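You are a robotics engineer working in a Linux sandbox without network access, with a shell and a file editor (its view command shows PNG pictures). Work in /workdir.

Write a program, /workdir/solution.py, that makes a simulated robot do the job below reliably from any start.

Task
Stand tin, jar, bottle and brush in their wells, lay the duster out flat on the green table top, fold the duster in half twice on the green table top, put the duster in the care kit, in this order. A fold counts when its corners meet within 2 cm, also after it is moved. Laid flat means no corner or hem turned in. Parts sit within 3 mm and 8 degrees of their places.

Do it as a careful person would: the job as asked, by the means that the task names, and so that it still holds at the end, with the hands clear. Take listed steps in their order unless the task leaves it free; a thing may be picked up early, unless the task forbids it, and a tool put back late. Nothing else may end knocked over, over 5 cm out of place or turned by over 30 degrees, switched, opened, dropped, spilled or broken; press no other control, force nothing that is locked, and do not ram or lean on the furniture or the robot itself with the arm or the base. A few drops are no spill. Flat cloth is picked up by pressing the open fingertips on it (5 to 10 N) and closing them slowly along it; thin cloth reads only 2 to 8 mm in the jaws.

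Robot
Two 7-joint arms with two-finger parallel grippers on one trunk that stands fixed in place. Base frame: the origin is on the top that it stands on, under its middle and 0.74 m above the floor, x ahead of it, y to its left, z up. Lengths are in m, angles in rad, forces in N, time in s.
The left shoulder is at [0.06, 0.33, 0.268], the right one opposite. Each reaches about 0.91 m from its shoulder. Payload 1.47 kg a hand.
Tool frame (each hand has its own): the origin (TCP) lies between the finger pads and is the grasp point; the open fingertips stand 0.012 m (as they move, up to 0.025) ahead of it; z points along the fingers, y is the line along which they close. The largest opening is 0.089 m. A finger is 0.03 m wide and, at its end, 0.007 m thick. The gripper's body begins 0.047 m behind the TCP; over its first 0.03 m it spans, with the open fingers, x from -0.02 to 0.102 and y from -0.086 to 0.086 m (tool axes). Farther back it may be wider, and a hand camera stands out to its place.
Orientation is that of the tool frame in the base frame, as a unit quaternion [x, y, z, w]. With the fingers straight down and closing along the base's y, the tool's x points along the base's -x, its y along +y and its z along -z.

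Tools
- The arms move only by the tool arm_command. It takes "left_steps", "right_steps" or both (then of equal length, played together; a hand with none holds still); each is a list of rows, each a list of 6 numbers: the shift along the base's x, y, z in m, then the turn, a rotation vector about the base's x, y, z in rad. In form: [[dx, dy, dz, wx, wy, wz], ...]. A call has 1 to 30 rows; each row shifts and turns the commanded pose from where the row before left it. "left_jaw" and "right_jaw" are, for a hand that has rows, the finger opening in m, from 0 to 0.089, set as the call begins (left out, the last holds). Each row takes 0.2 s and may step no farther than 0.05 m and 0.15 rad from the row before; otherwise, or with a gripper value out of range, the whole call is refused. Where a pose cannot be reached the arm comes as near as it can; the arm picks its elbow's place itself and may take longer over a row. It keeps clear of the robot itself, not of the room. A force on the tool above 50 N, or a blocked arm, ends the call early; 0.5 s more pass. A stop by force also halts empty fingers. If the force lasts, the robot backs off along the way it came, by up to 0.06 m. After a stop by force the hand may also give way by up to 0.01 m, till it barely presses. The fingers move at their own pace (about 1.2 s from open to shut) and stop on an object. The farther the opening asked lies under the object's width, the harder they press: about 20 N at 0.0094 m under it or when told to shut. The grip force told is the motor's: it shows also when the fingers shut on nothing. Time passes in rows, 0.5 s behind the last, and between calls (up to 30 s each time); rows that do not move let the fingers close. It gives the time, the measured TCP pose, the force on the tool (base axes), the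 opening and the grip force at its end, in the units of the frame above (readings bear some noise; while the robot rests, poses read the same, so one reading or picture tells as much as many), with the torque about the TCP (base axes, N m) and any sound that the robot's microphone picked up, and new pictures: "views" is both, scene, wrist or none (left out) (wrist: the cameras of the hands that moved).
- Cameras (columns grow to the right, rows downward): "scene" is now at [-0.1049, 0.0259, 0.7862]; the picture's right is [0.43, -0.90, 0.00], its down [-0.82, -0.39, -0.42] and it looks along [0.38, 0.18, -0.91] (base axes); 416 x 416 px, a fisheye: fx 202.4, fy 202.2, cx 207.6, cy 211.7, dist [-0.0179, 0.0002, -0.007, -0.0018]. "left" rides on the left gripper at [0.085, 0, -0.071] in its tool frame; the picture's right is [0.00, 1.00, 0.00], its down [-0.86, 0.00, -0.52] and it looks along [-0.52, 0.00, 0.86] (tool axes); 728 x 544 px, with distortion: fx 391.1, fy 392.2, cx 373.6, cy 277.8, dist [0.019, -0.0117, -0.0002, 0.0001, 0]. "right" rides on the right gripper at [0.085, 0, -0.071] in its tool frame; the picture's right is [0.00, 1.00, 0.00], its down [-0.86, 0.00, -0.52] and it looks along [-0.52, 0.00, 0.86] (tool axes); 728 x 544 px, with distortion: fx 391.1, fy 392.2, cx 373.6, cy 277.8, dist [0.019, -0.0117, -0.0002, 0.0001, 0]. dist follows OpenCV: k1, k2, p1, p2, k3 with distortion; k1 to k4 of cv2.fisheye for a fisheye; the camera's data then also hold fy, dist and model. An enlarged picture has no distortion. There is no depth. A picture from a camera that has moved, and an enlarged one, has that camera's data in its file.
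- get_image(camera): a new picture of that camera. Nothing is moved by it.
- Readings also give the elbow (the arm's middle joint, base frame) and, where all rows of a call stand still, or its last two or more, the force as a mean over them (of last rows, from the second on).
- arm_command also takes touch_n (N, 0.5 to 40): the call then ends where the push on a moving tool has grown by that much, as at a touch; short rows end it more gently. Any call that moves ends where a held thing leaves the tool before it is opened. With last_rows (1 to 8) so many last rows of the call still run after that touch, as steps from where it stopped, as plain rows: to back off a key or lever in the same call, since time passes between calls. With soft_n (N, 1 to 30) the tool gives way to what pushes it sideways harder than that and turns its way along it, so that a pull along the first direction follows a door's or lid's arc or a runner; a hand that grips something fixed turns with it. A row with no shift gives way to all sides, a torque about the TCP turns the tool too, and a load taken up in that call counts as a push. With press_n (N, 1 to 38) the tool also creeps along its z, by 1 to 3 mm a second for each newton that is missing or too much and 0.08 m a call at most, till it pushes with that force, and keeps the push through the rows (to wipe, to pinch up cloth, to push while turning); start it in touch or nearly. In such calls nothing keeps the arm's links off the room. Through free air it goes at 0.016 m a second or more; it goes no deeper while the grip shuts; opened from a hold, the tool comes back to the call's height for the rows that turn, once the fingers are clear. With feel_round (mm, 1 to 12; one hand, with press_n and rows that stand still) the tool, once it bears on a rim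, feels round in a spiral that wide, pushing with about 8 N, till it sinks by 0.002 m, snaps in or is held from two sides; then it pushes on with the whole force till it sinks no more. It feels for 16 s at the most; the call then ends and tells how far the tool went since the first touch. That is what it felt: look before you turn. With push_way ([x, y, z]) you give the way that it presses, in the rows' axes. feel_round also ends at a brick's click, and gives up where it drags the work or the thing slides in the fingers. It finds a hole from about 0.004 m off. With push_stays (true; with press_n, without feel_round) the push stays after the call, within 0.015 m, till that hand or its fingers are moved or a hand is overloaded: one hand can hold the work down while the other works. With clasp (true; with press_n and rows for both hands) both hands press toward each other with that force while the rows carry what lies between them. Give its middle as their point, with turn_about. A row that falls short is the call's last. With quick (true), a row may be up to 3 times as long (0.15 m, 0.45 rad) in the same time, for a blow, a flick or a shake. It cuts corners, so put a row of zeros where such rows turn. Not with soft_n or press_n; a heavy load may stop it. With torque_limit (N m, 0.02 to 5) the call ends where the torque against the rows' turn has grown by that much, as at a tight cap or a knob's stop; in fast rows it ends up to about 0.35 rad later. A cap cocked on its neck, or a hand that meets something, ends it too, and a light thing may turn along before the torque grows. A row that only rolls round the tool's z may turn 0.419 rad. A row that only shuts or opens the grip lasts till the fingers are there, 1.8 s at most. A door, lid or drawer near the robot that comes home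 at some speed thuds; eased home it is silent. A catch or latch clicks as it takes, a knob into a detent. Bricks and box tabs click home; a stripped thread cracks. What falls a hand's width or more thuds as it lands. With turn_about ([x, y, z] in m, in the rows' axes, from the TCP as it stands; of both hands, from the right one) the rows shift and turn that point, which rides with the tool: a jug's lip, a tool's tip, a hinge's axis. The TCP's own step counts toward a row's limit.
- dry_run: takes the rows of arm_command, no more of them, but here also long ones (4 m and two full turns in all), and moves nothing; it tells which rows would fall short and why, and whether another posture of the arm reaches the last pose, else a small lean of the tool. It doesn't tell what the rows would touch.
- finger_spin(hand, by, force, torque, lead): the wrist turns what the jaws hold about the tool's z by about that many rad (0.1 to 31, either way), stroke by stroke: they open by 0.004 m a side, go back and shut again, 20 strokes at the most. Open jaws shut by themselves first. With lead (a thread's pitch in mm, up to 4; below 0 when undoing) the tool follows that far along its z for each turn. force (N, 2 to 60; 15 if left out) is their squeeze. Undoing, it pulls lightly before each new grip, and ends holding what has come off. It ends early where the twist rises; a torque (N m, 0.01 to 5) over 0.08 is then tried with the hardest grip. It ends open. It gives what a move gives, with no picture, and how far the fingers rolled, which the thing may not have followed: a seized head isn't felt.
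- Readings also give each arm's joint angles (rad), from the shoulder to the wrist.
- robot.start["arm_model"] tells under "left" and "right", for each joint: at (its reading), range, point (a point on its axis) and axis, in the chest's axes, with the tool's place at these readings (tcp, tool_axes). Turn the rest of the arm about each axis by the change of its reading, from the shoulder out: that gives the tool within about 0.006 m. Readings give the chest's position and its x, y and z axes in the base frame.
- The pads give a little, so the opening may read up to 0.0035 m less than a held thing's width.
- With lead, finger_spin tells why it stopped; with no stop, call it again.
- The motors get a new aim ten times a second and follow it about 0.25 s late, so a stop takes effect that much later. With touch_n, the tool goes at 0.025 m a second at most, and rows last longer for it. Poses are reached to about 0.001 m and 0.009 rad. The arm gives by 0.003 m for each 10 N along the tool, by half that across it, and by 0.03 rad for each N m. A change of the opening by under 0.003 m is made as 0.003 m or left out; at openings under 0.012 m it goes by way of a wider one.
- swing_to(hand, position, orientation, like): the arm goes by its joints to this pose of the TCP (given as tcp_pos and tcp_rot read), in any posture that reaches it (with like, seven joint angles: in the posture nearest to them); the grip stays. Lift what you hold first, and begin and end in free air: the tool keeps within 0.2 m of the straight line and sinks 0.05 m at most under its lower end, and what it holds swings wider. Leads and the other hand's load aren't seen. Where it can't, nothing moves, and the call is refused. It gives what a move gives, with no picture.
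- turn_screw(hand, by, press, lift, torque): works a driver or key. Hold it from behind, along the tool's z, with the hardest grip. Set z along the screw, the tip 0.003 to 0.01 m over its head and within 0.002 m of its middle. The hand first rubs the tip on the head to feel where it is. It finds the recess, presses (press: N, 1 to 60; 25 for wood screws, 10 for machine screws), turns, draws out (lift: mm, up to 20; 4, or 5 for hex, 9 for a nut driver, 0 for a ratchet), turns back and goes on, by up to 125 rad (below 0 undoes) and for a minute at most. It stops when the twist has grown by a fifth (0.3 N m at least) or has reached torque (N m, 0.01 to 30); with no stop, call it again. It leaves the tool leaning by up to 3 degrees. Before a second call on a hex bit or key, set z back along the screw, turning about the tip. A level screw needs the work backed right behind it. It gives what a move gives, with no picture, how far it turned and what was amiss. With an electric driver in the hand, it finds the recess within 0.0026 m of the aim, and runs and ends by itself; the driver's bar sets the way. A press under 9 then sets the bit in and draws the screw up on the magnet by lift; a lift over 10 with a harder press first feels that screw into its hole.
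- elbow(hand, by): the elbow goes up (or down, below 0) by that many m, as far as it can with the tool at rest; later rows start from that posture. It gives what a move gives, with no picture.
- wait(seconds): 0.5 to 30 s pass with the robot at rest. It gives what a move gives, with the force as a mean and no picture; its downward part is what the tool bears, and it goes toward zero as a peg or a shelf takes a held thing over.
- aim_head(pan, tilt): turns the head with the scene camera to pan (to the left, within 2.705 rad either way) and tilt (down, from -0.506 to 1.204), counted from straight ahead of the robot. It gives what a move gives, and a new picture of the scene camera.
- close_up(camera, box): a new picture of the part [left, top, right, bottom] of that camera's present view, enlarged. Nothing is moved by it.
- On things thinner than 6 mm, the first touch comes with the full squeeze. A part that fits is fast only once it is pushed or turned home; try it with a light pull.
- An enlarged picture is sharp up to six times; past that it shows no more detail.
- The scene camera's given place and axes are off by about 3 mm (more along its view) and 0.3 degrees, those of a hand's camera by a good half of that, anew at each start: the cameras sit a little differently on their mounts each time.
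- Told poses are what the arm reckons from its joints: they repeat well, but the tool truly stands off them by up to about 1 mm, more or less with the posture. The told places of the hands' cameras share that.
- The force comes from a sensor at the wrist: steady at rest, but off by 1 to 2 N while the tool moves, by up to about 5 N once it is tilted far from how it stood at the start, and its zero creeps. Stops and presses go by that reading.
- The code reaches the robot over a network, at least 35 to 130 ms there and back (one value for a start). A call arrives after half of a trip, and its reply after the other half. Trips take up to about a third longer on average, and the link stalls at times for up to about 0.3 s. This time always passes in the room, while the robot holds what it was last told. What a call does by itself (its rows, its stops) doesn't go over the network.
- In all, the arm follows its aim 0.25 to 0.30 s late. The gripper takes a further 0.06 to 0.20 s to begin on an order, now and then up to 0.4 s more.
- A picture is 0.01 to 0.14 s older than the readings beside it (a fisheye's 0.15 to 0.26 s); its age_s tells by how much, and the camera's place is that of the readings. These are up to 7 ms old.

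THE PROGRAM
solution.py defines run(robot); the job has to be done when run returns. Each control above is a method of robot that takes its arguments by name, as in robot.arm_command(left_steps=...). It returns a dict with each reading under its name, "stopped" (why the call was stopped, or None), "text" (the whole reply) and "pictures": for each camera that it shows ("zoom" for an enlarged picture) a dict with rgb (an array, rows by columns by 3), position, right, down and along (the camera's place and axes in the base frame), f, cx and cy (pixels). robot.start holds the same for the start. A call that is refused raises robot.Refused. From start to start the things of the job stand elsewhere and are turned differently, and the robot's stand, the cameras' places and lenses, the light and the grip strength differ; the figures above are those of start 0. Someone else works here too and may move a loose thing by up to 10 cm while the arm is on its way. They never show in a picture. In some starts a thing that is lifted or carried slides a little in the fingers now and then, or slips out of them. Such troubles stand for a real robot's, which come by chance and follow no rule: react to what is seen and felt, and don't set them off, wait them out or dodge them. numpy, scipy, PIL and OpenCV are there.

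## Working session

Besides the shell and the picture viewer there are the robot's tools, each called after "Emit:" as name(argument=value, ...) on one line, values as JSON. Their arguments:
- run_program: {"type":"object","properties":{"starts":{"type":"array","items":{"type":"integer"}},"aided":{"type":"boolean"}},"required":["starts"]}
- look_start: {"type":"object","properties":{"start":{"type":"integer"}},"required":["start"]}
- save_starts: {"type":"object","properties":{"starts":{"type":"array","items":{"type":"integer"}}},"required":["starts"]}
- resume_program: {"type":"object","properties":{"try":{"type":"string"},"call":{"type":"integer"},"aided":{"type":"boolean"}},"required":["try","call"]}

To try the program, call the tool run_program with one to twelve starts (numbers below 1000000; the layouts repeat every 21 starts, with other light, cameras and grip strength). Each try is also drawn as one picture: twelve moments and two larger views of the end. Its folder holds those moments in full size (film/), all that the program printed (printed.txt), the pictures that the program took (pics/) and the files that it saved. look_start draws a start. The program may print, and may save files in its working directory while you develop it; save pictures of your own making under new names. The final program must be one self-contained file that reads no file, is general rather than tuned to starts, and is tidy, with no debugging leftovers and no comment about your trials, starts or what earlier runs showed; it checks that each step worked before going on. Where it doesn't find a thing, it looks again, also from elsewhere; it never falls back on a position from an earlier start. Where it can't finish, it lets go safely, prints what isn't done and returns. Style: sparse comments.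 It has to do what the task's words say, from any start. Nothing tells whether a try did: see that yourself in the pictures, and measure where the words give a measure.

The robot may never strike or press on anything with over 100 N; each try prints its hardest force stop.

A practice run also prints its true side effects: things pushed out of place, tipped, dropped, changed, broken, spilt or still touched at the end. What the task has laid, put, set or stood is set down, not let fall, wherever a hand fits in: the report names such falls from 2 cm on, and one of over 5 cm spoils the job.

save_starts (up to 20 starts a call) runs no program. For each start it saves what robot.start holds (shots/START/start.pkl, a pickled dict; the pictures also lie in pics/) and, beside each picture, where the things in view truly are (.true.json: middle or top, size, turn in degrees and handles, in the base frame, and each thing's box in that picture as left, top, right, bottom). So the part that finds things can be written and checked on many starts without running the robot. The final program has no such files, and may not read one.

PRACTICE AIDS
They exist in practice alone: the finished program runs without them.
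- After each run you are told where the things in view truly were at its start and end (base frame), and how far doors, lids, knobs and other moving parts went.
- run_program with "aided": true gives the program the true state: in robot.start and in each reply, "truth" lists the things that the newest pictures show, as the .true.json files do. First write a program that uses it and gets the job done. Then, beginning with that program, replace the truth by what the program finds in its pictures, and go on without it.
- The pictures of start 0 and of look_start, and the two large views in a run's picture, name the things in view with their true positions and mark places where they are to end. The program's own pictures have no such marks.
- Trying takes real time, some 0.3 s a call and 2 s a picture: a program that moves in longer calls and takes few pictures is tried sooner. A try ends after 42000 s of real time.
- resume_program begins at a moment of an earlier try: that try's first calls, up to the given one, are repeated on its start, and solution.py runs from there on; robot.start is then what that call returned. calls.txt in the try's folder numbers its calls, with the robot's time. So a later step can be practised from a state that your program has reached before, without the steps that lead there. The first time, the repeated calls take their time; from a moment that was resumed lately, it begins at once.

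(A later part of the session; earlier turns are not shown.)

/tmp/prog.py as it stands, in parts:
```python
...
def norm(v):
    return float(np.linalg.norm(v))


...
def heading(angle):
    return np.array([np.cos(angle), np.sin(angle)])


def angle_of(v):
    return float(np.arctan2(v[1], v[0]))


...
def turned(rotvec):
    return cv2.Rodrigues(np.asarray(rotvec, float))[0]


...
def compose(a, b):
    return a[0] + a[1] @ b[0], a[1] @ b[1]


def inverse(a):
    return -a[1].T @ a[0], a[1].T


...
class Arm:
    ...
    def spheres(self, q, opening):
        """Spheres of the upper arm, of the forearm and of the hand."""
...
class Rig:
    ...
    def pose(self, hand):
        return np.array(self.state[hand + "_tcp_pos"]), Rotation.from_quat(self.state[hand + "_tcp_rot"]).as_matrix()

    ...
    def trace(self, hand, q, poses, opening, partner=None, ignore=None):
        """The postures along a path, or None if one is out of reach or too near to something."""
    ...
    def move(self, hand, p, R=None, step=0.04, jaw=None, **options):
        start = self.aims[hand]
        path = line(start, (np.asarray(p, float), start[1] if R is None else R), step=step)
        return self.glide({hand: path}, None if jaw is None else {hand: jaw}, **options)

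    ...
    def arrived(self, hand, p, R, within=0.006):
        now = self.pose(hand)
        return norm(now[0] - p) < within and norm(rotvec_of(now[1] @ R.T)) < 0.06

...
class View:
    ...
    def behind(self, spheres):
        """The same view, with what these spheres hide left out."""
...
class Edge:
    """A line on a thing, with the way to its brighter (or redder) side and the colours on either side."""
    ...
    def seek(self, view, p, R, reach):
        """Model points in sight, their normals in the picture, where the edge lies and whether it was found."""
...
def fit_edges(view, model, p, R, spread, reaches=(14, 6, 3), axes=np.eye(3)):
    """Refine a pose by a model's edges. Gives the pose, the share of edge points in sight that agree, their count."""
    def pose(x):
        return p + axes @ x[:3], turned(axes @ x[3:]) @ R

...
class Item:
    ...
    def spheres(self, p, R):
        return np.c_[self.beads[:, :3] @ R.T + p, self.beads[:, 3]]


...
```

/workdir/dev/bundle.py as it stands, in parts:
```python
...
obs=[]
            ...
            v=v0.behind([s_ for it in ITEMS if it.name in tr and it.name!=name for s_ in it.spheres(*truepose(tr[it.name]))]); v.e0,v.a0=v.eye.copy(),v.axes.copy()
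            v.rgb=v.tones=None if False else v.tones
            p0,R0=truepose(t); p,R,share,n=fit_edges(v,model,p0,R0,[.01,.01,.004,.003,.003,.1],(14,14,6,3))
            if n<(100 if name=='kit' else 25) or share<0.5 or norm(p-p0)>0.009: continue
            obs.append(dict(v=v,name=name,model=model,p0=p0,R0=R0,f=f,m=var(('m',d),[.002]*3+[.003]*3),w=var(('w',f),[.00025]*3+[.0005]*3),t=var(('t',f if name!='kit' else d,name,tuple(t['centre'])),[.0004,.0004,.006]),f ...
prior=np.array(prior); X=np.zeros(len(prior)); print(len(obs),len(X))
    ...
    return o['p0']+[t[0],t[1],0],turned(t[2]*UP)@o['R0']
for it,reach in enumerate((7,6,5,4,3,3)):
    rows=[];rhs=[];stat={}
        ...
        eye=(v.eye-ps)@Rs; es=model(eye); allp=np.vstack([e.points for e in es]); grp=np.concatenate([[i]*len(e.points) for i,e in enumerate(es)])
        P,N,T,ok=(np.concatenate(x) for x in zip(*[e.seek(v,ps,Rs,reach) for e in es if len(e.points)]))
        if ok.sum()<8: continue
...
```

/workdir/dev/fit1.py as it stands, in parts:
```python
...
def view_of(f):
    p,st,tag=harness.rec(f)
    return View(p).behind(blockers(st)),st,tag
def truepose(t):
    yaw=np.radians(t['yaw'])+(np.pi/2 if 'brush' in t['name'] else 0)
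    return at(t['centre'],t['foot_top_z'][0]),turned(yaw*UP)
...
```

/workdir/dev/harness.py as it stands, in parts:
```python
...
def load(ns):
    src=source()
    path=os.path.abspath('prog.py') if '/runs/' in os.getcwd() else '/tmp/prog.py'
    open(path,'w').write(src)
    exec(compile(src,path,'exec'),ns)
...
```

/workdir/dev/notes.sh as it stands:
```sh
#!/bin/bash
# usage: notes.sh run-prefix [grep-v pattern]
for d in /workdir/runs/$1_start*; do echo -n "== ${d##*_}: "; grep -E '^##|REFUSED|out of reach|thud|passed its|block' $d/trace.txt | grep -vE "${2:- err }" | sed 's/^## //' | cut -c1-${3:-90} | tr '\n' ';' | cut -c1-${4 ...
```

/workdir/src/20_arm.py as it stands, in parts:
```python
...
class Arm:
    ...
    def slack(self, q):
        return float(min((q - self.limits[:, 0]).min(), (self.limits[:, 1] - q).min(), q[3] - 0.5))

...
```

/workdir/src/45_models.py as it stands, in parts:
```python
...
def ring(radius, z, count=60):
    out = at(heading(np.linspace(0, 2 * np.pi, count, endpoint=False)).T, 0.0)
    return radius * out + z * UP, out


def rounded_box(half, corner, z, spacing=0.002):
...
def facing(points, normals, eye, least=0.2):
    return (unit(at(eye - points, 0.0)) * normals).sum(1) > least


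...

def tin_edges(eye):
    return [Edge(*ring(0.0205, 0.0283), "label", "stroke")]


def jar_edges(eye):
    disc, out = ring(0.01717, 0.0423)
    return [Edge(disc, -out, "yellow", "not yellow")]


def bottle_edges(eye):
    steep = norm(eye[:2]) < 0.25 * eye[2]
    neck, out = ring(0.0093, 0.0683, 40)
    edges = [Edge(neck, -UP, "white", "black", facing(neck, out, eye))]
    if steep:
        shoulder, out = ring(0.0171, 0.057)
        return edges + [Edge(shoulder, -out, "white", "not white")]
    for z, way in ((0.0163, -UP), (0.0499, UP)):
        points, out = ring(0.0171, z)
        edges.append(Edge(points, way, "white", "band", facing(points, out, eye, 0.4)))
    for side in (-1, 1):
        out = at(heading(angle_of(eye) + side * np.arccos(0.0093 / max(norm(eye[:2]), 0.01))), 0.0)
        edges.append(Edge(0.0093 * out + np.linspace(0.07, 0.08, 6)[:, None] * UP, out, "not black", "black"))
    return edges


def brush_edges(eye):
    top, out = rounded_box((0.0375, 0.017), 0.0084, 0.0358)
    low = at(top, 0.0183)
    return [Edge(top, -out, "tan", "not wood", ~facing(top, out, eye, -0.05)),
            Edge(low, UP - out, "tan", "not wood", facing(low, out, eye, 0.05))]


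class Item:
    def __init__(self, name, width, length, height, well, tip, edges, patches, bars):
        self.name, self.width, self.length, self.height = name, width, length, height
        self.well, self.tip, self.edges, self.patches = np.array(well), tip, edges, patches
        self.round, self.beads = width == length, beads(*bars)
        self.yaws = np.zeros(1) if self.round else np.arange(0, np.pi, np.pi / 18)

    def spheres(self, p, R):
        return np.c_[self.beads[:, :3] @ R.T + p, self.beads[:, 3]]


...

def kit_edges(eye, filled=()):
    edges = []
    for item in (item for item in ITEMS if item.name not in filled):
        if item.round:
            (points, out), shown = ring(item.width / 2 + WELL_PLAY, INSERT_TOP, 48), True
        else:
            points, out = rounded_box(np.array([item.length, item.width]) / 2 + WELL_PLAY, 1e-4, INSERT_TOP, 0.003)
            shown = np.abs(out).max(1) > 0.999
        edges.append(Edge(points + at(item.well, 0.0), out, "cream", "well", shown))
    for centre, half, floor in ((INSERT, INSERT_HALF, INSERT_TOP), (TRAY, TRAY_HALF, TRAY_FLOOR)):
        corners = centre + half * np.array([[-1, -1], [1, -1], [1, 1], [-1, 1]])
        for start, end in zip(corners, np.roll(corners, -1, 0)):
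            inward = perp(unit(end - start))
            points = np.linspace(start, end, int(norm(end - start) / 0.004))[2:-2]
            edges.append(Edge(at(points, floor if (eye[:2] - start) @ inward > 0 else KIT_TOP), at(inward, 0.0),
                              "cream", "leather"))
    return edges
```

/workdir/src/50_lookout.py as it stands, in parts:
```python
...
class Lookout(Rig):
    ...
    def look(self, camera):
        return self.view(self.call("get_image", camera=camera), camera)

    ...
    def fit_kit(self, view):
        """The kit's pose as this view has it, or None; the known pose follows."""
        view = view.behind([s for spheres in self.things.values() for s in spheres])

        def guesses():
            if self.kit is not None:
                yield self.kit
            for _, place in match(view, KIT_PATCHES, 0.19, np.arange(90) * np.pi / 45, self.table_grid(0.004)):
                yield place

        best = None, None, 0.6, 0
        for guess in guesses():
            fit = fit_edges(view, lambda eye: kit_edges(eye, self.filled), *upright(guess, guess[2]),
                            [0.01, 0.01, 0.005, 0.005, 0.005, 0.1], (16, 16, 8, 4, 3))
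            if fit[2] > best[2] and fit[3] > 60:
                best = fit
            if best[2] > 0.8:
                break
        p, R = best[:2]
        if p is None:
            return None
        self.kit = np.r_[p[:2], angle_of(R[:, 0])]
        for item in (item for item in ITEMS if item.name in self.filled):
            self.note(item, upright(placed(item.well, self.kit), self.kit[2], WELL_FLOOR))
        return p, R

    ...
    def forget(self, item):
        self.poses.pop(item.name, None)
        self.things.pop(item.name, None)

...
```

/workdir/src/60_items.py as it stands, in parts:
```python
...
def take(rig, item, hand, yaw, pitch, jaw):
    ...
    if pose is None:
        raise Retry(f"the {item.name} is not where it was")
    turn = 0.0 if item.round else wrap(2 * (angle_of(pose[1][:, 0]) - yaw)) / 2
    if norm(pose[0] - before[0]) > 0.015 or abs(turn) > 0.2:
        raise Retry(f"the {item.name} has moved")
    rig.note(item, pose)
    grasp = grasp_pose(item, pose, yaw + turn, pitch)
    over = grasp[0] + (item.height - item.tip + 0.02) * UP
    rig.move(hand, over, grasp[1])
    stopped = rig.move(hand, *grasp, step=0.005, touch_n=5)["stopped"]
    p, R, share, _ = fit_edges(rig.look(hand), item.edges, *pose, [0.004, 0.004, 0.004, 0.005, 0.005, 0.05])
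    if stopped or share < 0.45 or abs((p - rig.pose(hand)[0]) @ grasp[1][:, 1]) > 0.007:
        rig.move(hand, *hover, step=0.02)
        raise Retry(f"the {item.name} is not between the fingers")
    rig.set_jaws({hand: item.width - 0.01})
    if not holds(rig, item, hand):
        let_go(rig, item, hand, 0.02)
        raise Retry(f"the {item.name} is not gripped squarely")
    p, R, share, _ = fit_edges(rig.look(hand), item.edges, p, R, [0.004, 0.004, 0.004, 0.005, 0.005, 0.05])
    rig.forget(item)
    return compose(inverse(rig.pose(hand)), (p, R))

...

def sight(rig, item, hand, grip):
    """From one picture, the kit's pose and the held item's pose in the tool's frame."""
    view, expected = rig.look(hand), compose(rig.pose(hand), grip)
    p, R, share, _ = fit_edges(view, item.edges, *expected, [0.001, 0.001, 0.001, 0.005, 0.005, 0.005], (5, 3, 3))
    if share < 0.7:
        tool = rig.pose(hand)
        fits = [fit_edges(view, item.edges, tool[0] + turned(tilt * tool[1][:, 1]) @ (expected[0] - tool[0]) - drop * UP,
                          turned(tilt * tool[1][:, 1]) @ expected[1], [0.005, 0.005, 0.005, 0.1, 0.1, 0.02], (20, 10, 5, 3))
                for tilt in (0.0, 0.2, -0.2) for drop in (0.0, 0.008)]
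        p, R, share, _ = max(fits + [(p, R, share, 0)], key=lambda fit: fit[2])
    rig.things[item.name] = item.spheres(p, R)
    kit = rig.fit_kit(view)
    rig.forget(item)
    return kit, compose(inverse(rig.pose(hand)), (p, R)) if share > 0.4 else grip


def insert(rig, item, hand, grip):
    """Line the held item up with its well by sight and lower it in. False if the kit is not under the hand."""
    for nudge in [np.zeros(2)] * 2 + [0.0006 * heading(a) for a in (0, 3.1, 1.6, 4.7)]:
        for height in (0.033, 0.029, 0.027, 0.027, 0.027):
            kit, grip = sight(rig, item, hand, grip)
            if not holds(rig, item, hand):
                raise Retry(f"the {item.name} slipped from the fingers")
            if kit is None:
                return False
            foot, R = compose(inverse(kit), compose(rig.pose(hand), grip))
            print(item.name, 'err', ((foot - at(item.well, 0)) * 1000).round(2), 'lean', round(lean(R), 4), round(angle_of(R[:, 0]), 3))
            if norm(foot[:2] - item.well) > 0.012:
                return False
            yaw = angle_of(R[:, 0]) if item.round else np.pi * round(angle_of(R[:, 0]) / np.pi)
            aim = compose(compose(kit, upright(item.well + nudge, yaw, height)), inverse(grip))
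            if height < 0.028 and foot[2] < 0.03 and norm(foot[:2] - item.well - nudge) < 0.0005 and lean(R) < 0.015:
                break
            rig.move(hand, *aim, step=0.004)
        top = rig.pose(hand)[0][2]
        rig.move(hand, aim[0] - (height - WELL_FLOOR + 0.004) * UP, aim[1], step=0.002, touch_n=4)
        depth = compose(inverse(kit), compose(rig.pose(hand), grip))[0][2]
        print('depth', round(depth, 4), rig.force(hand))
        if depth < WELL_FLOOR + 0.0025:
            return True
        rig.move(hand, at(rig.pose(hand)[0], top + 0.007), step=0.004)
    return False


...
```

```bash
cd /workdir; python - <<'E'
s=open('dev/bundle.py').read()
s=s.replace("            v.rgb=v.tones=None if False else v.tones\n","            blk=[s_ for it in ITEMS if it.name in tr and it.name!=name for s_ in it.spheres(*truepose(tr[it.name]))]\n")
s=s.replace("            obs.append(dict(v=v,","            v.rgb=v.tones=v.maps=v.clear=v.grey=v.red=None\n            obs.append(dict(blk=blk,v=v,")
s=s.replace("        P,N,T,ok=(np.concatenate(x) for x in zip(*[e.seek(v,ps","        vv=view_of(o['f'])[0].behind(o['blk']); vv.eye,vv.axes=v.eye,v.axes\n        P,N,T,ok=(np.concatenate(x) for x in zip(*[e.seek(vv,ps")
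s=s.replace("(7,6,5,4,3,3)","(7,6,4,3,3)")
open('dev/bundle.py','w').write(s)
E
time python dev/bundle.py
```

```text
327 2209
{('bottle', -5): [0.05, 0.17, 0.99], ('bottle', -4): [0.05, 0.14, 1.0], ('bottle', -3): [0.06, 0.17, 0.99], ('bottle', -2): [-0.02, 0.25, 1.0], ('bottle', -1): [0.07, 0.3, 1.0], ('brush', -2): [-0.01, 0.17, 0.98], ('brush', -1): [-0.0, 0.13, 0.87], ('jar', -3): [0.01, 0.09, 0.99], ('jar', -2): [0.0, 0.12, 0.83], ('jar', -1): [-0.0, 0.1, 0.79], ('kit', -14): [-0.01, 0.12, 1.0], ('kit', -13): [0.01, 0.1, 0.97], ('kit', -12): [-0.04, 0.12, 0.98], ('kit', -11): [-0.33, 0.35, 0.98], ('kit', -10): [0.03, 0.13, 0.94], ('kit', -9): [-0.1, 0.25, 0.92], ('kit', -8): [0.01, 0.11, 0.95], ('kit', -7): [-0.08, 0.17, 0.98], ('kit', -6): [-0.05, 0.14, 0.94], ('kit', -5): [-0.05, 0.14, 0.99], ('kit', -4): [-0.02, 0.14, 0.95], ('kit', -3): [0.14, 0.22, 0.82], ('kit', -2): [0.01, 0.1, 0.84], ('kit', -1): [0.03, 0.28, 0.84], ('tin', -1): [-0.0, 0.07, 0.99]}
tin_ring=20.50(0.02), tin_z=28.36(0.09), jar_disc=17.15(0.02), jar_z=42.31(0.08), lid_r=20.35(0.07), lid_z=29.88(0.13), foot_r=20.49(0.10), foot_z=1.83(0.22), b_r=17.24(0.04), b_low=15.97(0.14), b_high=49.79(0.10), b_neck=67.89(0.07), b_cap=9.37(0.02), b_sh=57.00(3.00), br_l=37.54(0.05), br_w=16.98(0.03), br_low=18.23(0.09), br_z=35.80(0.07), br_tl=37.57(0.05), br_tw=17.07(0.02), ou=152.43(0.01), ov=102.00(3.00), oz=29.84(0.01), fu=152.02(0.02), fv=101.54(0.01)
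real	2m2.897s
user	2m1.850s
sys	0m1.222s
```

```bash
cd /workdir; python - <<'E'
s=open('src/45_models.py').read()
a=s.index('def tin_edges('); b=s.index('class Item:')
s=s[:a]+'''def tin_edges(eye):
    return [Edge(*ring(0.0205, 0.02835), "label", "stroke")]


def jar_edges(eye):
    disc, out = ring(0.01715, 0.0423)
    edges = [Edge(disc, -out, "yellow", "not yellow")]
    if norm(eye[:2]) > 0.35 * eye[2]:
        for radius, z, way in ((0.02035, 0.0299, -UP), (0.0205, 0.0018, UP)):
            points = ring(radius, z)[0]
            edges.append(Edge(points, way, "amber", "not amber", facing(points, out, eye, 0.5), red=True))
    return edges


def bottle_edges(eye):
    neck, out = ring(0.00937, 0.0679, 40)
    edges = [Edge(neck, -UP, "white", "black", facing(neck, out, eye))]
    if norm(eye[:2]) < 0.25 * eye[2]:
        shoulder, out = ring(0.017, 0.057)
        return edges + [Edge(shoulder, -out, "white", "not white")]
    for z, way in ((0.016, -UP), (0.0498, UP)):
        points, out = ring(0.01724, z)
        edges.append(Edge(points, way, "white", "band", facing(points, out, eye, 0.4)))
    for side in (-1, 1):
        out = at(heading(angle_of(eye) + side * np.arccos(0.00937 / max(norm(eye[:2]), 0.01))), 0.0)
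        edges.append(Edge(0.00937 * out + np.linspace(0.07, 0.08, 6)[:, None] * UP, out, "not black", "black"))
    return edges


def brush_edges(eye):
    top, out = rounded_box((0.03755, 0.017), 0.0084, 0.0358)
    low = at(top, 0.0182)
    return [Edge(top, -out, "tan", "any", ~facing(top, out, eye, -0.05), red=True),
            Edge(low, UP - out, "tan", "not wood", facing(low, out, eye, 0.05))]


'''+s[b:]
s=s.replace('''def kit_edges(eye, filled=()):
    edges = []
''','''def kit_edges(eye, filled=()):
    rim, out = rounded_box(KIT_HALF, 0.015, KIT_TOP - 0.0001, 0.004)
    foot, straight = at(rim - 0.0005 * out, 0.0), np.abs(out).max(1) > 0.999
    edges = [Edge(rim, -out, "leather", "table", straight & ~facing(rim, out, eye, -0.03), red=True),
             Edge(foot, UP, "leather", "table", straight & facing(foot, out, eye, 0.03), red=True)]
''')
open('src/45_models.py','w').write(s)
s=open('src/50_lookout.py').read()
s=s.replace("fit[3] > 60","fit[3] > 45")
open('src/50_lookout.py','w').write(s)
s=open('src/60_items.py').read()
a=s.index('def sight('); b=s.index('def insert(')
s=s[:a]+'''def sight(rig, item, hand, grip):
    """From one picture, the kit's pose and the held item's pose in the tool's frame, where it may have slid."""
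    view, tool = rig.look(hand), rig.pose(hand)
    fit = fit_edges(view, item.edges, *compose(tool, grip), [0.001, 0.0004, 0.001, 0.004, 0.02, 0.002], (5, 3, 2), tool[1])
    if fit[2] < 0.8:
        for tilt, drop, aside in itertools.product((0.0, 0.15, -0.15), (0.0, 0.007), (0.0, 0.007, -0.007)):
            guess = compose(tool, compose((np.array([aside, 0, drop]), turned([0, tilt, 0])), grip))
            wide = fit_edges(view, item.edges, *guess, [0.005, 0.0005, 0.005, 0.004, 0.1, 0.002], (16, 8, 4, 2), tool[1])
            if wide[2] > fit[2] + 0.1 and wide[3] > fit[3]:
                fit = wide
    if fit[2] > 0.5:
        grip = compose(inverse(tool), fit[:2])
    print('   share', round(fit[2], 2), fit[3], (grip[0] * 1000).round(1), 'err ')
    rig.things[item.name] = item.spheres(*compose(tool, grip))
    kit = rig.fit_kit(view)
    rig.forget(item)
    return kit, grip


'''+s[b:]
s=s.replace("[0.0006 * heading(a) for a in (0, 3.1, 1.6, 4.7)]","[0.0008 * heading(a) for a in (1.6, 4.7, 0, 3.1)]")
s=s.replace('''    rig.move(hand, over, grasp[1])
    stopped = rig.move(hand, *grasp, step=0.005, touch_n=5)["stopped"]
''','''    rig.move(hand, over, grasp[1])
    stopped = rig.move(hand, *grasp, step=0.005, touch_n=5)["stopped"]
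    if not stopped and not rig.arrived(hand, *grasp, 0.003):
        rig.move(hand, *hover, step=0.02)
        return None
''')
open('src/60_items.py','w').write(s)
E
python - <<'E'
import re,glob,numpy as np,pickle
print(pickle.load(open('/workdir/shots/0/start.pkl','rb'))['arm_model']['right']['range'])
for d in glob.glob('/workdir/runs/012*'):
    q=np.array([eval(l.strip()[3:]) for l in open(d+'/trace.txt') if l.startswith('      qr [')]); print(d[-8:],q.min(0),q.max(0))
E
```

```text
[[-3.05433, 3.05433], [-2.02458, 2.05949], [-3.05433, 3.05433], [-0.05236, 3.15905], [-3.05433, 3.05433], [-1.65806, 3.10669], [-3.05433, 3.05433]]
2_start2 [ 0.305 -1.349 -2.009  1.998 -1.325  0.635 -1.312] [ 2.194 -0.215  0.141  3.107  0.04   1.77   1.419]
2_start7 [-0.134 -1.086 -2.007  1.911 -0.752  0.45  -1.599] [2.512 0.545 0.408 3.121 0.749 1.789 1.379]
_start19 [-1.014 -1.169 -0.475  2.005 -0.325  0.435 -1.26 ] [1.442 0.075 0.634 3.147 0.848 1.707 1.381]
_start20 [ 0.18  -1.089 -1.297  1.986 -0.717  0.436 -1.703] [2.159e+00 3.980e-01 3.000e-03 3.110e+00 5.500e-01 1.812e+00 1.574e+00]
2_start1 [ 0.253 -1.091 -1.538  2.    -0.906  0.429 -1.22 ] [1.843 0.157 0.    3.114 0.129 1.744 2.07 ]
_start17 [ 0.101 -0.909 -0.59   2.023 -0.466  0.422 -1.283] [1.103 0.183 0.623 3.098 0.759 1.662 1.606]
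```

```bash
cd /workdir; sed -i 's/return float(min((q - self.limits\[:, 0\]).min(), (self.limits\[:, 1\] - q).min(), q\[3\] - 0.5))/return float(min((q - self.limits[:, 0]).min(), (self.limits[:, 1] - q).min(), q[3] - 0.5, 3.13 - q[3]))/' src/20_arm.py; grep -n "3.13" src/20_arm.py
```

```text
84:        return float(min((q - self.limits[:, 0]).min(), (self.limits[:, 1] - q).min(), q[3] - 0.5, 3.13 - q[3]))
```

Emit:
run_program(starts=[7,19,3,9,10,14], aided=true)

```text
start 7: the program ran to its end; ended at 176 s after 119 calls; force stops 0; side effects: none; picture: runs/013_start7/film.png
truly, at the start (base frame, m): care kit middle [0.455, -0.215, 0.015], turned -99.0 degrees; horsehair brush middle [0.191, -0.169, 0.018], turned 9.0 degrees; balm tin middle [0.25, -0.307, 0.014], turned -55.0 degrees; wax jar middle [0.326, -0.424, 0.021], turned 68.0 degrees; lotion bottle middle [0.281, -0.176, 0.042], turned 54.0 degrees; duster middle [0.354, 0.2, 0.016], its own corners [[0.398, 0.084, 0.002], [0.412, 0.186, 0.003], [0.272, 0.303, 0.001], [0.31, 0.17, 0.001]], 28% lying open; green table top top [0.25, 0.012, 0.0], turned 0.0 degrees; care kit top [0.447, -0.265, 0.005], turned -99.0 degrees
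truly, at the end (base frame, m): care kit middle [0.455, -0.215, 0.015], turned -99.0 degrees; horsehair brush middle [0.471, -0.118, 0.03], turned 171.0 degrees; balm tin middle [0.407, -0.12, 0.026], turned -105.0 degrees; wax jar middle [0.53, -0.15, 0.033], turned 73.0 degrees; lotion bottle middle [0.539, -0.104, 0.054], turned 101.0 degrees; duster middle [0.354, 0.2, 0.016], its own corners [[0.398, 0.084, 0.002], [0.412, 0.186, 0.003], [0.272, 0.303, 0.001], [0.31, 0.17, 0.001]], 28% lying open; green table top top [0.25, 0.012, 0.0], turned 0.0 degrees; care kit top [0.447, -0.265, 0.005], turned -99.0 degrees

start 19: the program ran to its end; ended at 243 s after 165 calls; force stops 0; side effects: none; picture: runs/013_start19/film.png
truly, at the start (base frame, m): care kit middle [0.36, -0.107, 0.015], turned 89.0 degrees; horsehair brush middle [0.258, -0.338, 0.018], turned -15.0 degrees; balm tin middle [0.168, -0.026, 0.014], turned -109.0 degrees; wax jar middle [0.357, -0.313, 0.021], turned 19.0 degrees; lotion bottle middle [0.049, -0.231, 0.042], turned 32.0 degrees; duster middle [0.296, 0.181, 0.02], its own corners [[0.314, 0.057, 0.003], [0.33, 0.171, 0.001], [0.196, 0.26, 0.001], [0.356, 0.162, 0.026]], 21% lying open; green table top top [0.2, 0.062, 0.0], turned 0.0 degrees; care kit top [0.361, -0.056, 0.005], turned 89.0 degrees
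truly, at the end (base frame, m): care kit middle [0.361, -0.107, 0.015], turned 89.0 degrees; horsehair brush middle [0.258, -0.338, 0.018], turned -15.0 degrees; balm tin middle [0.422, -0.194, 0.026], turned -164.0 degrees; wax jar middle [0.296, -0.182, 0.033], turned 15.0 degrees; lotion bottle middle [0.293, -0.227, 0.054], turned 8.0 degrees; duster middle [0.296, 0.181, 0.02], its own corners [[0.314, 0.057, 0.003], [0.33, 0.171, 0.001], [0.196, 0.26, 0.001], [0.356, 0.162, 0.026]], 21% lying open; green table top top [0.2, 0.062, 0.0], turned 0.0 degrees; care kit top [0.361, -0.056, 0.005], turned 89.0 degrees

start 3: the program ran to its end; ended at 188 s after 116 calls; force stops 0; side effects: none; picture: runs/013_start3/film.png
truly, at the start (base frame, m): care kit middle [0.478, -0.285, 0.015], turned 89.0 degrees; horsehair brush middle [0.211, -0.127, 0.018], turned -79.0 degrees; balm tin middle [0.377, -0.03, 0.014], turned -121.0 degrees; lotion bottle middle [0.291, -0.199, 0.042], turned 61.0 degrees; duster middle [0.306, 0.143, 0.02], its own corners [[0.325, 0.021, 0.005], [0.303, 0.137, 0.001], [0.211, 0.233, 0.001], [0.363, 0.126, 0.019]], 19% lying open; green table top top [0.25, 0.012, 0.0], turned 0.0 degrees; care kit top [0.479, -0.235, 0.005], turned 89.0 degrees
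truly, at the end (base frame, m): care kit middle [0.478, -0.285, 0.015], turned 89.0 degrees; horsehair brush middle [0.476, -0.384, 0.03], turned 179.0 degrees; balm tin middle [0.54, -0.373, 0.026], turned -165.0 degrees; wax jar middle [0.414, -0.361, 0.033], turned 134.0 degrees; lotion bottle middle [0.411, -0.408, 0.054], turned -59.0 degrees; duster middle [0.306, 0.143, 0.02], its own corners [[0.325, 0.021, 0.005], [0.303, 0.137, 0.001], [0.211, 0.233, 0.001], [0.363, 0.126, 0.019]], 19% lying open; green table top top [0.25, 0.012, 0.0], turned 0.0 degrees; care kit top [0.479, -0.235, 0.005], turned 89.0 degrees

start 9: the program ran to its end; ended at 421 s after 295 calls; force stops 0; side effects: none; picture: runs/013_start9/film.png
truly, at the start (base frame, m): care kit middle [0.459, -0.22, 0.015], turned 85.0 degrees; horsehair brush middle [0.244, -0.139, 0.018], turned 141.0 degrees; balm tin middle [0.231, -0.262, 0.014], turned -51.0 degrees; lotion bottle middle [0.12, -0.235, 0.042], turned 163.0 degrees; duster middle [0.337, 0.186, 0.02], its own corners [[0.361, 0.076, 0.002], [0.349, 0.174, 0.001], [0.234, 0.254, 0.001], [0.389, 0.157, 0.019]], 18% lying open; green table top top [0.25, 0.012, 0.0], turned 0.0 degrees; care kit top [0.463, -0.17, 0.005], turned 85.0 degrees
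truly, at the end (base frame, m): care kit middle [0.458, -0.219, 0.015], turned 85.0 degrees; horsehair brush middle [0.448, -0.318, 0.03], turned 175.0 degrees; balm tin middle [0.511, -0.312, 0.026], turned 68.0 degrees; wax jar middle [0.386, -0.289, 0.033], turned 52.0 degrees; lotion bottle middle [0.381, -0.335, 0.054], turned -170.0 degrees; duster middle [0.337, 0.186, 0.02], its own corners [[0.361, 0.076, 0.002], [0.349, 0.174, 0.001], [0.234, 0.254, 0.001], [0.389, 0.157, 0.019]], 18% lying open; green table top top [0.25, 0.012, 0.0], turned 0.0 degrees; care kit top [0.462, -0.169, 0.005], turned 85.0 degrees

start 10: the program ran to its end; ended at 174 s after 113 calls; force stops 0; side effects: none; picture: runs/013_start10/film.png
truly, at the start (base frame, m): care kit middle [0.435, -0.262, 0.015], turned -98.0 degrees; horsehair brush middle [0.262, -0.056, 0.018], turned 95.0 degrees; balm tin middle [0.201, -0.126, 0.014], turned 65.0 degrees; lotion bottle middle [0.267, -0.301, 0.042], turned 67.0 degrees; duster middle [0.384, 0.204, 0.017], its own corners [[0.424, 0.095, 0.001], [0.395, 0.187, 0.001], [0.291, 0.303, 0.001], [0.439, 0.219, 0.002]], 22% lying open; green table top top [0.25, 0.012, 0.0], turned 0.0 degrees; care kit top [0.428, -0.312, 0.005], turned -98.0 degrees
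truly, at the end (base frame, m): care kit middle [0.435, -0.262, 0.015], turned -98.0 degrees; horsehair brush middle [0.449, -0.165, 0.03], turned 172.0 degrees; balm tin middle [0.384, -0.169, 0.026], turned 0.0 degrees; wax jar middle [0.509, -0.195, 0.033], turned -98.0 degrees; lotion bottle middle [0.517, -0.149, 0.054], turned 141.0 degrees; duster middle [0.384, 0.204, 0.017], its own corners [[0.424, 0.095, 0.001], [0.395, 0.187, 0.001], [0.291, 0.303, 0.001], [0.439, 0.219, 0.002]], 22% lying open; green table top top [0.25, 0.012, 0.0], turned 0.0 degrees; care kit top [0.428, -0.312, 0.005], turned -98.0 degrees

start 14: the program ran to its end; ended at 257 s after 212 calls; force stops 0; side effects: none; picture: runs/013_start14/film.png
truly, at the start (base frame, m): care kit middle [0.435, -0.212, 0.015], turned 91.0 degrees; horsehair brush middle [0.19, -0.388, 0.018], turned -165.0 degrees; balm tin middle [0.16, -0.226, 0.014], turned -104.0 degrees; wax jar middle [0.247, -0.213, 0.021], turned -155.0 degrees; lotion bottle middle [0.183, -0.063, 0.042], turned 6.0 degrees; duster middle [0.306, 0.128, 0.019], its own corners [[0.357, 0.024, 0.001], [0.313, 0.124, 0.001], [0.197, 0.202, 0.001], [0.363, 0.125, 0.011]], 20% lying open; green table top top [0.25, 0.012, 0.0], turned 0.0 degrees; care kit top [0.433, -0.161, 0.005], turned 91.0 degrees
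truly, at the end (base frame, m): care kit middle [0.435, -0.212, 0.015], turned 91.0 degrees; horsehair brush middle [0.19, -0.388, 0.018], turned -165.0 degrees; balm tin middle [0.499, -0.297, 0.026], turned -167.0 degrees; wax jar middle [0.373, -0.29, 0.033], turned 134.0 degrees; lotion bottle middle [0.184, -0.062, 0.042], turned 7.0 degrees; duster middle [0.306, 0.128, 0.019], its own corners [[0.357, 0.024, 0.001], [0.313, 0.124, 0.001], [0.197, 0.202, 0.001], [0.363, 0.125, 0.011]], 20% lying open; green table top top [0.25, 0.012, 0.0], turned 0.0 degrees; care kit top [0.433, -0.161, 0.005], turned 91.0 degrees
```

```bash
cd /workdir; dev/notes.sh 013 ' err|mount' 60 | sed 's/depth \(0.0[0-9]*\) \[[^]]*\]/d\1/g; s/took //g'
```

```text
== start10: tin right 0.97 0.0 0.074;d0.0119;seated [-0.27 -0.03 -0.16] 0.001 1.0;jar right -0.39 -0.3 0.063;jar right 0.59 0.0 0.063;d0.0124;seated [0.11 0.33 0.66] 0.006 0.73;bottle right 0.14 -0.15 0.056;d0.0124;seated [-0.76  0.4   1.24] 0.004 0.87;brush right 0.08 0.0 0.056;d0.0122;seated [0.24 0.29 0.69] 0.017 0.95;

== start14: tin right 1.4 -0.3 0.074;tin right 1.17 0.0 0.074;d0.0123;seated [ 0.2  -0.22  0.09] 0.001 1.0;jar right 0.56 0.0 0.063;d0.0119;seated [ 0.16  3.87 -1.68] 0.059 0.88;jar right 0.13 0.0 0.063;d0.0117;seated [-0.03  4.24 -2.45] 0.078 0.79;jar right 0.13 0.0 0.063;d0.0121;seated [-0.04  4.39 -2.19] 0.072 0.82;jar right 0.13 0.0 0.063;d0.012;seated [ 0.33  4.29 -2.28] 0.074 0.86;jar right 0.13 0.0 0.063;d0.012;seated [ 0.17  4.14 -2.31] 0.072 0.79;jar right 0.13 0.0 0.063;d0.0121;seated [ 0.11  4.   -2.23] 0.073 0.88;jar right 0.13 0.0 0.063;d0.0119;seated [ 0.41  4.25 -2.4 ] 0.074 0.81;jar right 0.13 0.0 0.063;d0.0121;seated [ 0.45  3.95 -2.23] 0.

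== start19: tin right 0.93 0.0 0.074;d0.0117;seated [ 0.43 -0.2   0.1 ] 0.001 1.0;jar right 0.06 0.0 0.063;d0.0117;seated [ 0.21 -0.38  0.26] 0.008 0.72;      > right hand out of reach, approached as far as the ar;bottle right 1.97 -0.45 0.056;bottle right 1.16 0.0 0.056;d0.0115;seated [ 1.78  0.59 -0.65] 0.019 0.7;the brush is not between the fingers;the brush is not between the fingers;the brush is not between the fingers;the brush is not between the fingers;the brush is not between the fingers;the brush is not between the fingers;the brush is not between the fingers;the brush is not between the fingers;GAVE UP the brush is not in its well;

== start3: tin right 0.76 0.0 0.074;d0.0124;seated [-0.   -0.48 -0.04] 0.0 1.0;jar right -0.27 -0.15 0.063;d0.0119;seated [-0.08 -0.19  0.28] 0.01 0.82;bottle right 0.51 0.0 0.056;d0.0117;seated [-1.28 -0.49 -0.8 ] 0.023 0.64;brush right 0.2 0.0 0.056;d0.0121;brush right 4.71 0.0 0.046;d0.0117;seated [-0.6   0.03  1.19] 0.045 0.95;

== start7: tin right 0.72 -0.15 0.074;d0.0121;seated [-0.51  0.01 -0.08] 0.001 1.0;the jar is not between the fingers;jar right -0.28 0.0 0.063;d0.012;seated [-0.06  0.53 -0.13] 0.005 0.68;bottle right 0.61 0.0 0.056;d0.0112;seated [-0.69 -0.02 -0.01] 0.001 0.94;brush right 1.73 -0.15 0.056;d0.0123;seated [1.18 0.24 1.59] 0.028 0.9;

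== start9: tin right 0.97 -0.15 0.074;d0.0118;seated [-0.26  0.02  0.04] 0.002 1.0;jar right -0.33 -0.15 0.063;d0.0122;seated [ 0.17  0.21 -0.03] 0.01 0.81;bottle right 1.01 -0.45 0.056;bottle right 1.2 0.0 0.056;d0.0126;seated [ 1.1  -0.17 -0.52] 0.018 0.65;brush right 0.89 0.0 0.056;d0.0122;seated [-0.94 -0.18  4.4 ] 0.006 0.76;brush right 1.49 0.0 0.056;d0.0194;d0.0119;seated [-1.98  0.56  4.99] 0.003 0.76;brush right 1.47 0.0 0.046;d0.0202;d0.0115;seated [-1.9   0.59  4.56] 0.023 0.76;brush right 1.49 0.0 0.046;d0.012;seated [-2.79  0.47  5.36] 0.027 0.75;brush right 1.48 0.0 0.046;d0.0119;seated [-1.94  0.02  4.6 ] 0.013 0.72;brush right
```

```bash
cd /workdir && ls && wc -l src/*.py && cat src/10_head.py src/20_arm.py
```

```text
dev
pics
runs
shots
solution.py
src
start0
viz
  107 src/10_head.py
  112 src/20_arm.py
  192 src/30_rig.py
  172 src/40_view.py
  135 src/45_models.py
  145 src/50_lookout.py
  261 src/60_items.py
 1124 total
"""Pack a leather care kit: four things into their wells, then the duster laid flat, folded twice and put in."""
import copy
import itertools

import cv2
import numpy as np
from scipy import ndimage
from scipy.optimize import least_squares
from scipy.spatial.distance import cdist
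from scipy.spatial.transform import Rotation

HANDS = ("left", "right")
UP = np.array([0.0, 0.0, 1.0])
STILL = [0.0] * 6


class Retry(Exception):
    """A step went wrong in a way that a new look may mend."""


class GiveUp(Exception):
    """The job cannot be finished."""


def other(hand):
    return "right" if hand == "left" else "left"


def wrap(angle):
    return (angle + np.pi) % (2 * np.pi) - np.pi


def norm(v):
    return float(np.linalg.norm(v))


def unit(v):
    return np.asarray(v, float) / (np.linalg.norm(v, axis=-1, keepdims=True) + 1e-12)


def heading(angle):
    return np.array([np.cos(angle), np.sin(angle)])


def angle_of(v):
    return float(np.arctan2(v[1], v[0]))


def perp(v):
    v = np.asarray(v)
    return np.stack([-v[..., 1], v[..., 0]], -1)


def cross2(a, b):
    return a[..., 0] * b[..., 1] - a[..., 1] * b[..., 0]


def at(xy, z):
    xy = np.asarray(xy, float)[..., :2]
    return np.concatenate([xy, np.broadcast_to(z, xy.shape[:-1])[..., None]], -1)


def turned(rotvec):
    return cv2.Rodrigues(np.asarray(rotvec, float))[0]


def rotvec_of(R):
    return Rotation.from_matrix(R).as_rotvec()


def placed(points, pose):
    """Points of a thing's own frame, for the thing at pose (x, y, yaw)."""
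    points = np.array(points, float)
    points[..., :2] = points[..., :1] * heading(pose[2]) + points[..., 1:2] * perp(heading(pose[2])) + pose[:2]
    return points


def local(points, pose):
    d = np.asarray(points, float)[..., :2] - pose[:2]
    return np.stack([d @ heading(pose[2]), d @ perp(heading(pose[2]))], -1)


def down(yaw, pitch=0.0):
    """Fingers down, the camera's side toward yaw; pitch tips the fingers toward that side."""
    return turned(yaw * UP) @ turned([0, -pitch, 0]) @ np.diag([1.0, -1.0, -1.0])


def upright(xy, yaw=0.0, z=0.0):
    return at(xy, z), turned(yaw * UP)


def lean(R):
    return float(np.arccos(np.clip(abs(R[2, 2]), 0, 1)))


def compose(a, b):
    return a[0] + a[1] @ b[0], a[1] @ b[1]


def inverse(a):
    return -a[1].T @ a[0], a[1].T


def tip_length(opening):
    return np.sqrt(0.055 ** 2 - (opening / 2 - 0.009) ** 2) - 0.03


# ---------------------------------------------------------------- arms and clearance

def beads(*bars):
    """Spheres (x, y, z, radius) along bars given as (start, end, radius, count)."""
    return np.vstack([np.c_[np.linspace(a, b, n), np.full(n, r)] for a, b, r, n in bars])


def hand_spheres(p, R, opening):
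    w, tip = opening / 2, tip_length(opening)
    bars = [((0.045, 0, -0.095), (0.075, 0, -0.078), 0.01, 3), ((0.086, 0, -0.066), (0.086, 0, -0.066), 0.021, 1),
            ((0, -0.02, -0.105), (0, 0.02, -0.105), 0.04, 2)]
    for s in (-1, 1):
        bars += [((-0.011, s * (w + 0.003), tip - 0.004), (0.011, s * (w + 0.003), tip - 0.004), 0.004, 4),
                 ((-0.008, s * (w + 0.006), tip - 0.02), (0.008, s * (w + 0.006), tip - 0.02), 0.008, 2),
                 ((0, s * (w + 0.012), tip - 0.04), (0, s * (w + 0.024), tip - 0.064), 0.015, 3),
                 ((0, s * (w / 2 + 0.044), -0.068), (0, s * 0.045, -0.09), 0.018, 2)]
    s = beads(*bars)
    s[:, :3] = s[:, :3] @ R.T + p
    return s


TRUNK = beads(((0, 0, 0.03), (0, 0, 0.09), 0.05, 3), ((0.04, 0, 0.12), (0.04, 0, 0.12), 0.035, 1),
              ((-0.005, 0, 0.13), (-0.11, 0, 0.76), 0.028, 18))


def gap(a, b):
    return float((cdist(a[:, :3], b[:, :3]) - a[:, 3:] - b[:, 3]).min()) if len(a) and len(b) else 1.0


class Arm:
    def __init__(self, model, chest):
        self.q0, self.limits = np.array(model["at"]), np.array(model["range"])
        self.points, self.axes = np.array(model["point"]) + chest, unit(model["axis"])
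        self.tcp = np.array(model["tcp"]) + chest
        self.tool = Rotation.from_matrix(np.array(model["tool_axes"]).T).as_matrix()
        self.shoulder = self.points[1]
        self.side = np.sign(self.shoulder[1])

    def fk(self, q):
        R, t, P, A = np.eye(3), np.zeros(3), np.empty((7, 3)), np.empty((7, 3))
        for i in range(7):
            P[i], A[i] = R @ self.points[i] + t, R @ self.axes[i]
            R = R @ turned(self.axes[i] * (q[i] - self.q0[i]))
            t = P[i] - R @ self.points[i]
        return R @ self.tcp + t, R @ self.tool, P, A

    def bearing(self, p):
        return angle_of(np.asarray(p)[:2] - self.shoulder[:2])

    def reach(self, p):
        return norm(np.asarray(p)[:2] - self.shoulder[:2])

    def converge(self, q, p, R, swivel=None, rounds=6):
        """Least joint motion from q to the pose; with swivel, the elbow leans that far toward the trunk."""
        for _ in range(rounds):
            p0, R0, P, A = self.fk(q)
            J = np.vstack([np.cross(A, p0 - P).T, 0.3 * A.T])
            e = np.r_[p - p0, 0.3 * cv2.Rodrigues(R @ R0.T)[0].ravel()]
            if swivel is not None:
                ahead = unit(P[5] - P[1])
                normal = turned(self.side * swivel * ahead) @ unit(np.cross(UP, ahead))
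                J = np.vstack([J, 0.3 * (np.cross(A, P[3] - P) @ normal) * (np.arange(7) < 3)])
                e = np.r_[e, -0.2 * normal @ (P[3] - P[1])]
            if norm(e) < 3e-4:
                return q
            dq = J.T @ np.linalg.solve(J @ J.T + 1e-5 * np.eye(len(e)), e)
            q = q + dq * min(1.0, 0.4 / np.abs(dq).max())
        return None

    def posture(self, p, R, swivel):
        """Elbow-up joint angles for a pose, or None."""
        wrist = p - 0.247 * R[:, 2]
        far = np.clip(self.reach(wrist) / 0.65, 0, 1)
        q = np.array([-self.side * self.bearing(wrist), 1.6 * far ** 2 - 0.7, 0.0, 2.9 - 1.7 * far, 0.0, 1.0, 0.0])
        q[6] = rotvec_of(self.fk(q)[1].T @ R)[2] * np.sign(self.axes[6] @ self.tool[:, 2])
        q = self.converge(q, p, R, swivel, 30)
        if q is None:
            return None
        q = np.r_[wrap(q[:3]), q[3], wrap(q[4]), q[5], wrap(q[6])]
        flipped = np.r_[wrap(q[0] + np.pi), -q[1], wrap(q[2] + np.pi), q[3:]]
        return min((q, flipped), key=lambda v: abs(v[0]) + abs(v[2]))

    def slack(self, q):
        return float(min((q - self.limits[:, 0]).min(), (self.limits[:, 1] - q).min(), q[3] - 0.5, 3.13 - q[3]))

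    def spheres(self, q, opening):
        """Spheres of the upper arm, of the forearm and of the hand."""
        p, R, P, A = self.fk(q)
        S, E, W = P[1], P[3], P[5]
        up, fore = unit(P[2] - S), A[4] * np.sign(A[4] @ (W - E))
        s, e, bend = -0.095 * self.side * A[1], 0.095 * self.side * A[3], W - 0.26 * fore
        upper = beads((at(S, 0.04), S, 0.048, 6), (S + s, S + s + 0.11 * up, 0.046, 3),
                      (S + 0.13 * up, E, 0.048, 4), (E + e / 2, E + e, 0.046, 2))
        lower = beads((bend + e, bend, 0.045, 3), (W - 0.2 * fore, W, 0.044, 5),
                      (P[6] - 0.09 * R[:, 2], P[6] + 0.02 * R[:, 2], 0.041, 4))
        return upper, lower, hand_spheres(p, R, opening)


def line(start, *stops, step=0.04, turn=0.13, long_way=False):
    """Poses along straight legs, without the start; long_way turns the other way about the vertical."""
    poses, (p0, R0) = [], start
    for p, R in stops:
        yaw = wrap(angle_of(R[:, 1]) - angle_of(R0[:, 1]))
        if long_way and abs(yaw) > 0.5:
            yaw -= 2 * np.pi * np.sign(yaw)
        rest = rotvec_of(turned(-yaw * UP) @ R @ R0.T)
        n = int(max(1, np.ceil(norm(p - p0) / step), np.ceil((np.hypot(yaw, norm(rest)) + abs(rest[2])) / turn)))
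        poses += [(p0 + (p - p0) * t, turned(yaw * t * UP) @ turned(rest * t) @ R0) for t in np.arange(1, n + 1) / n]
        p0, R0 = p, R
    return poses
```

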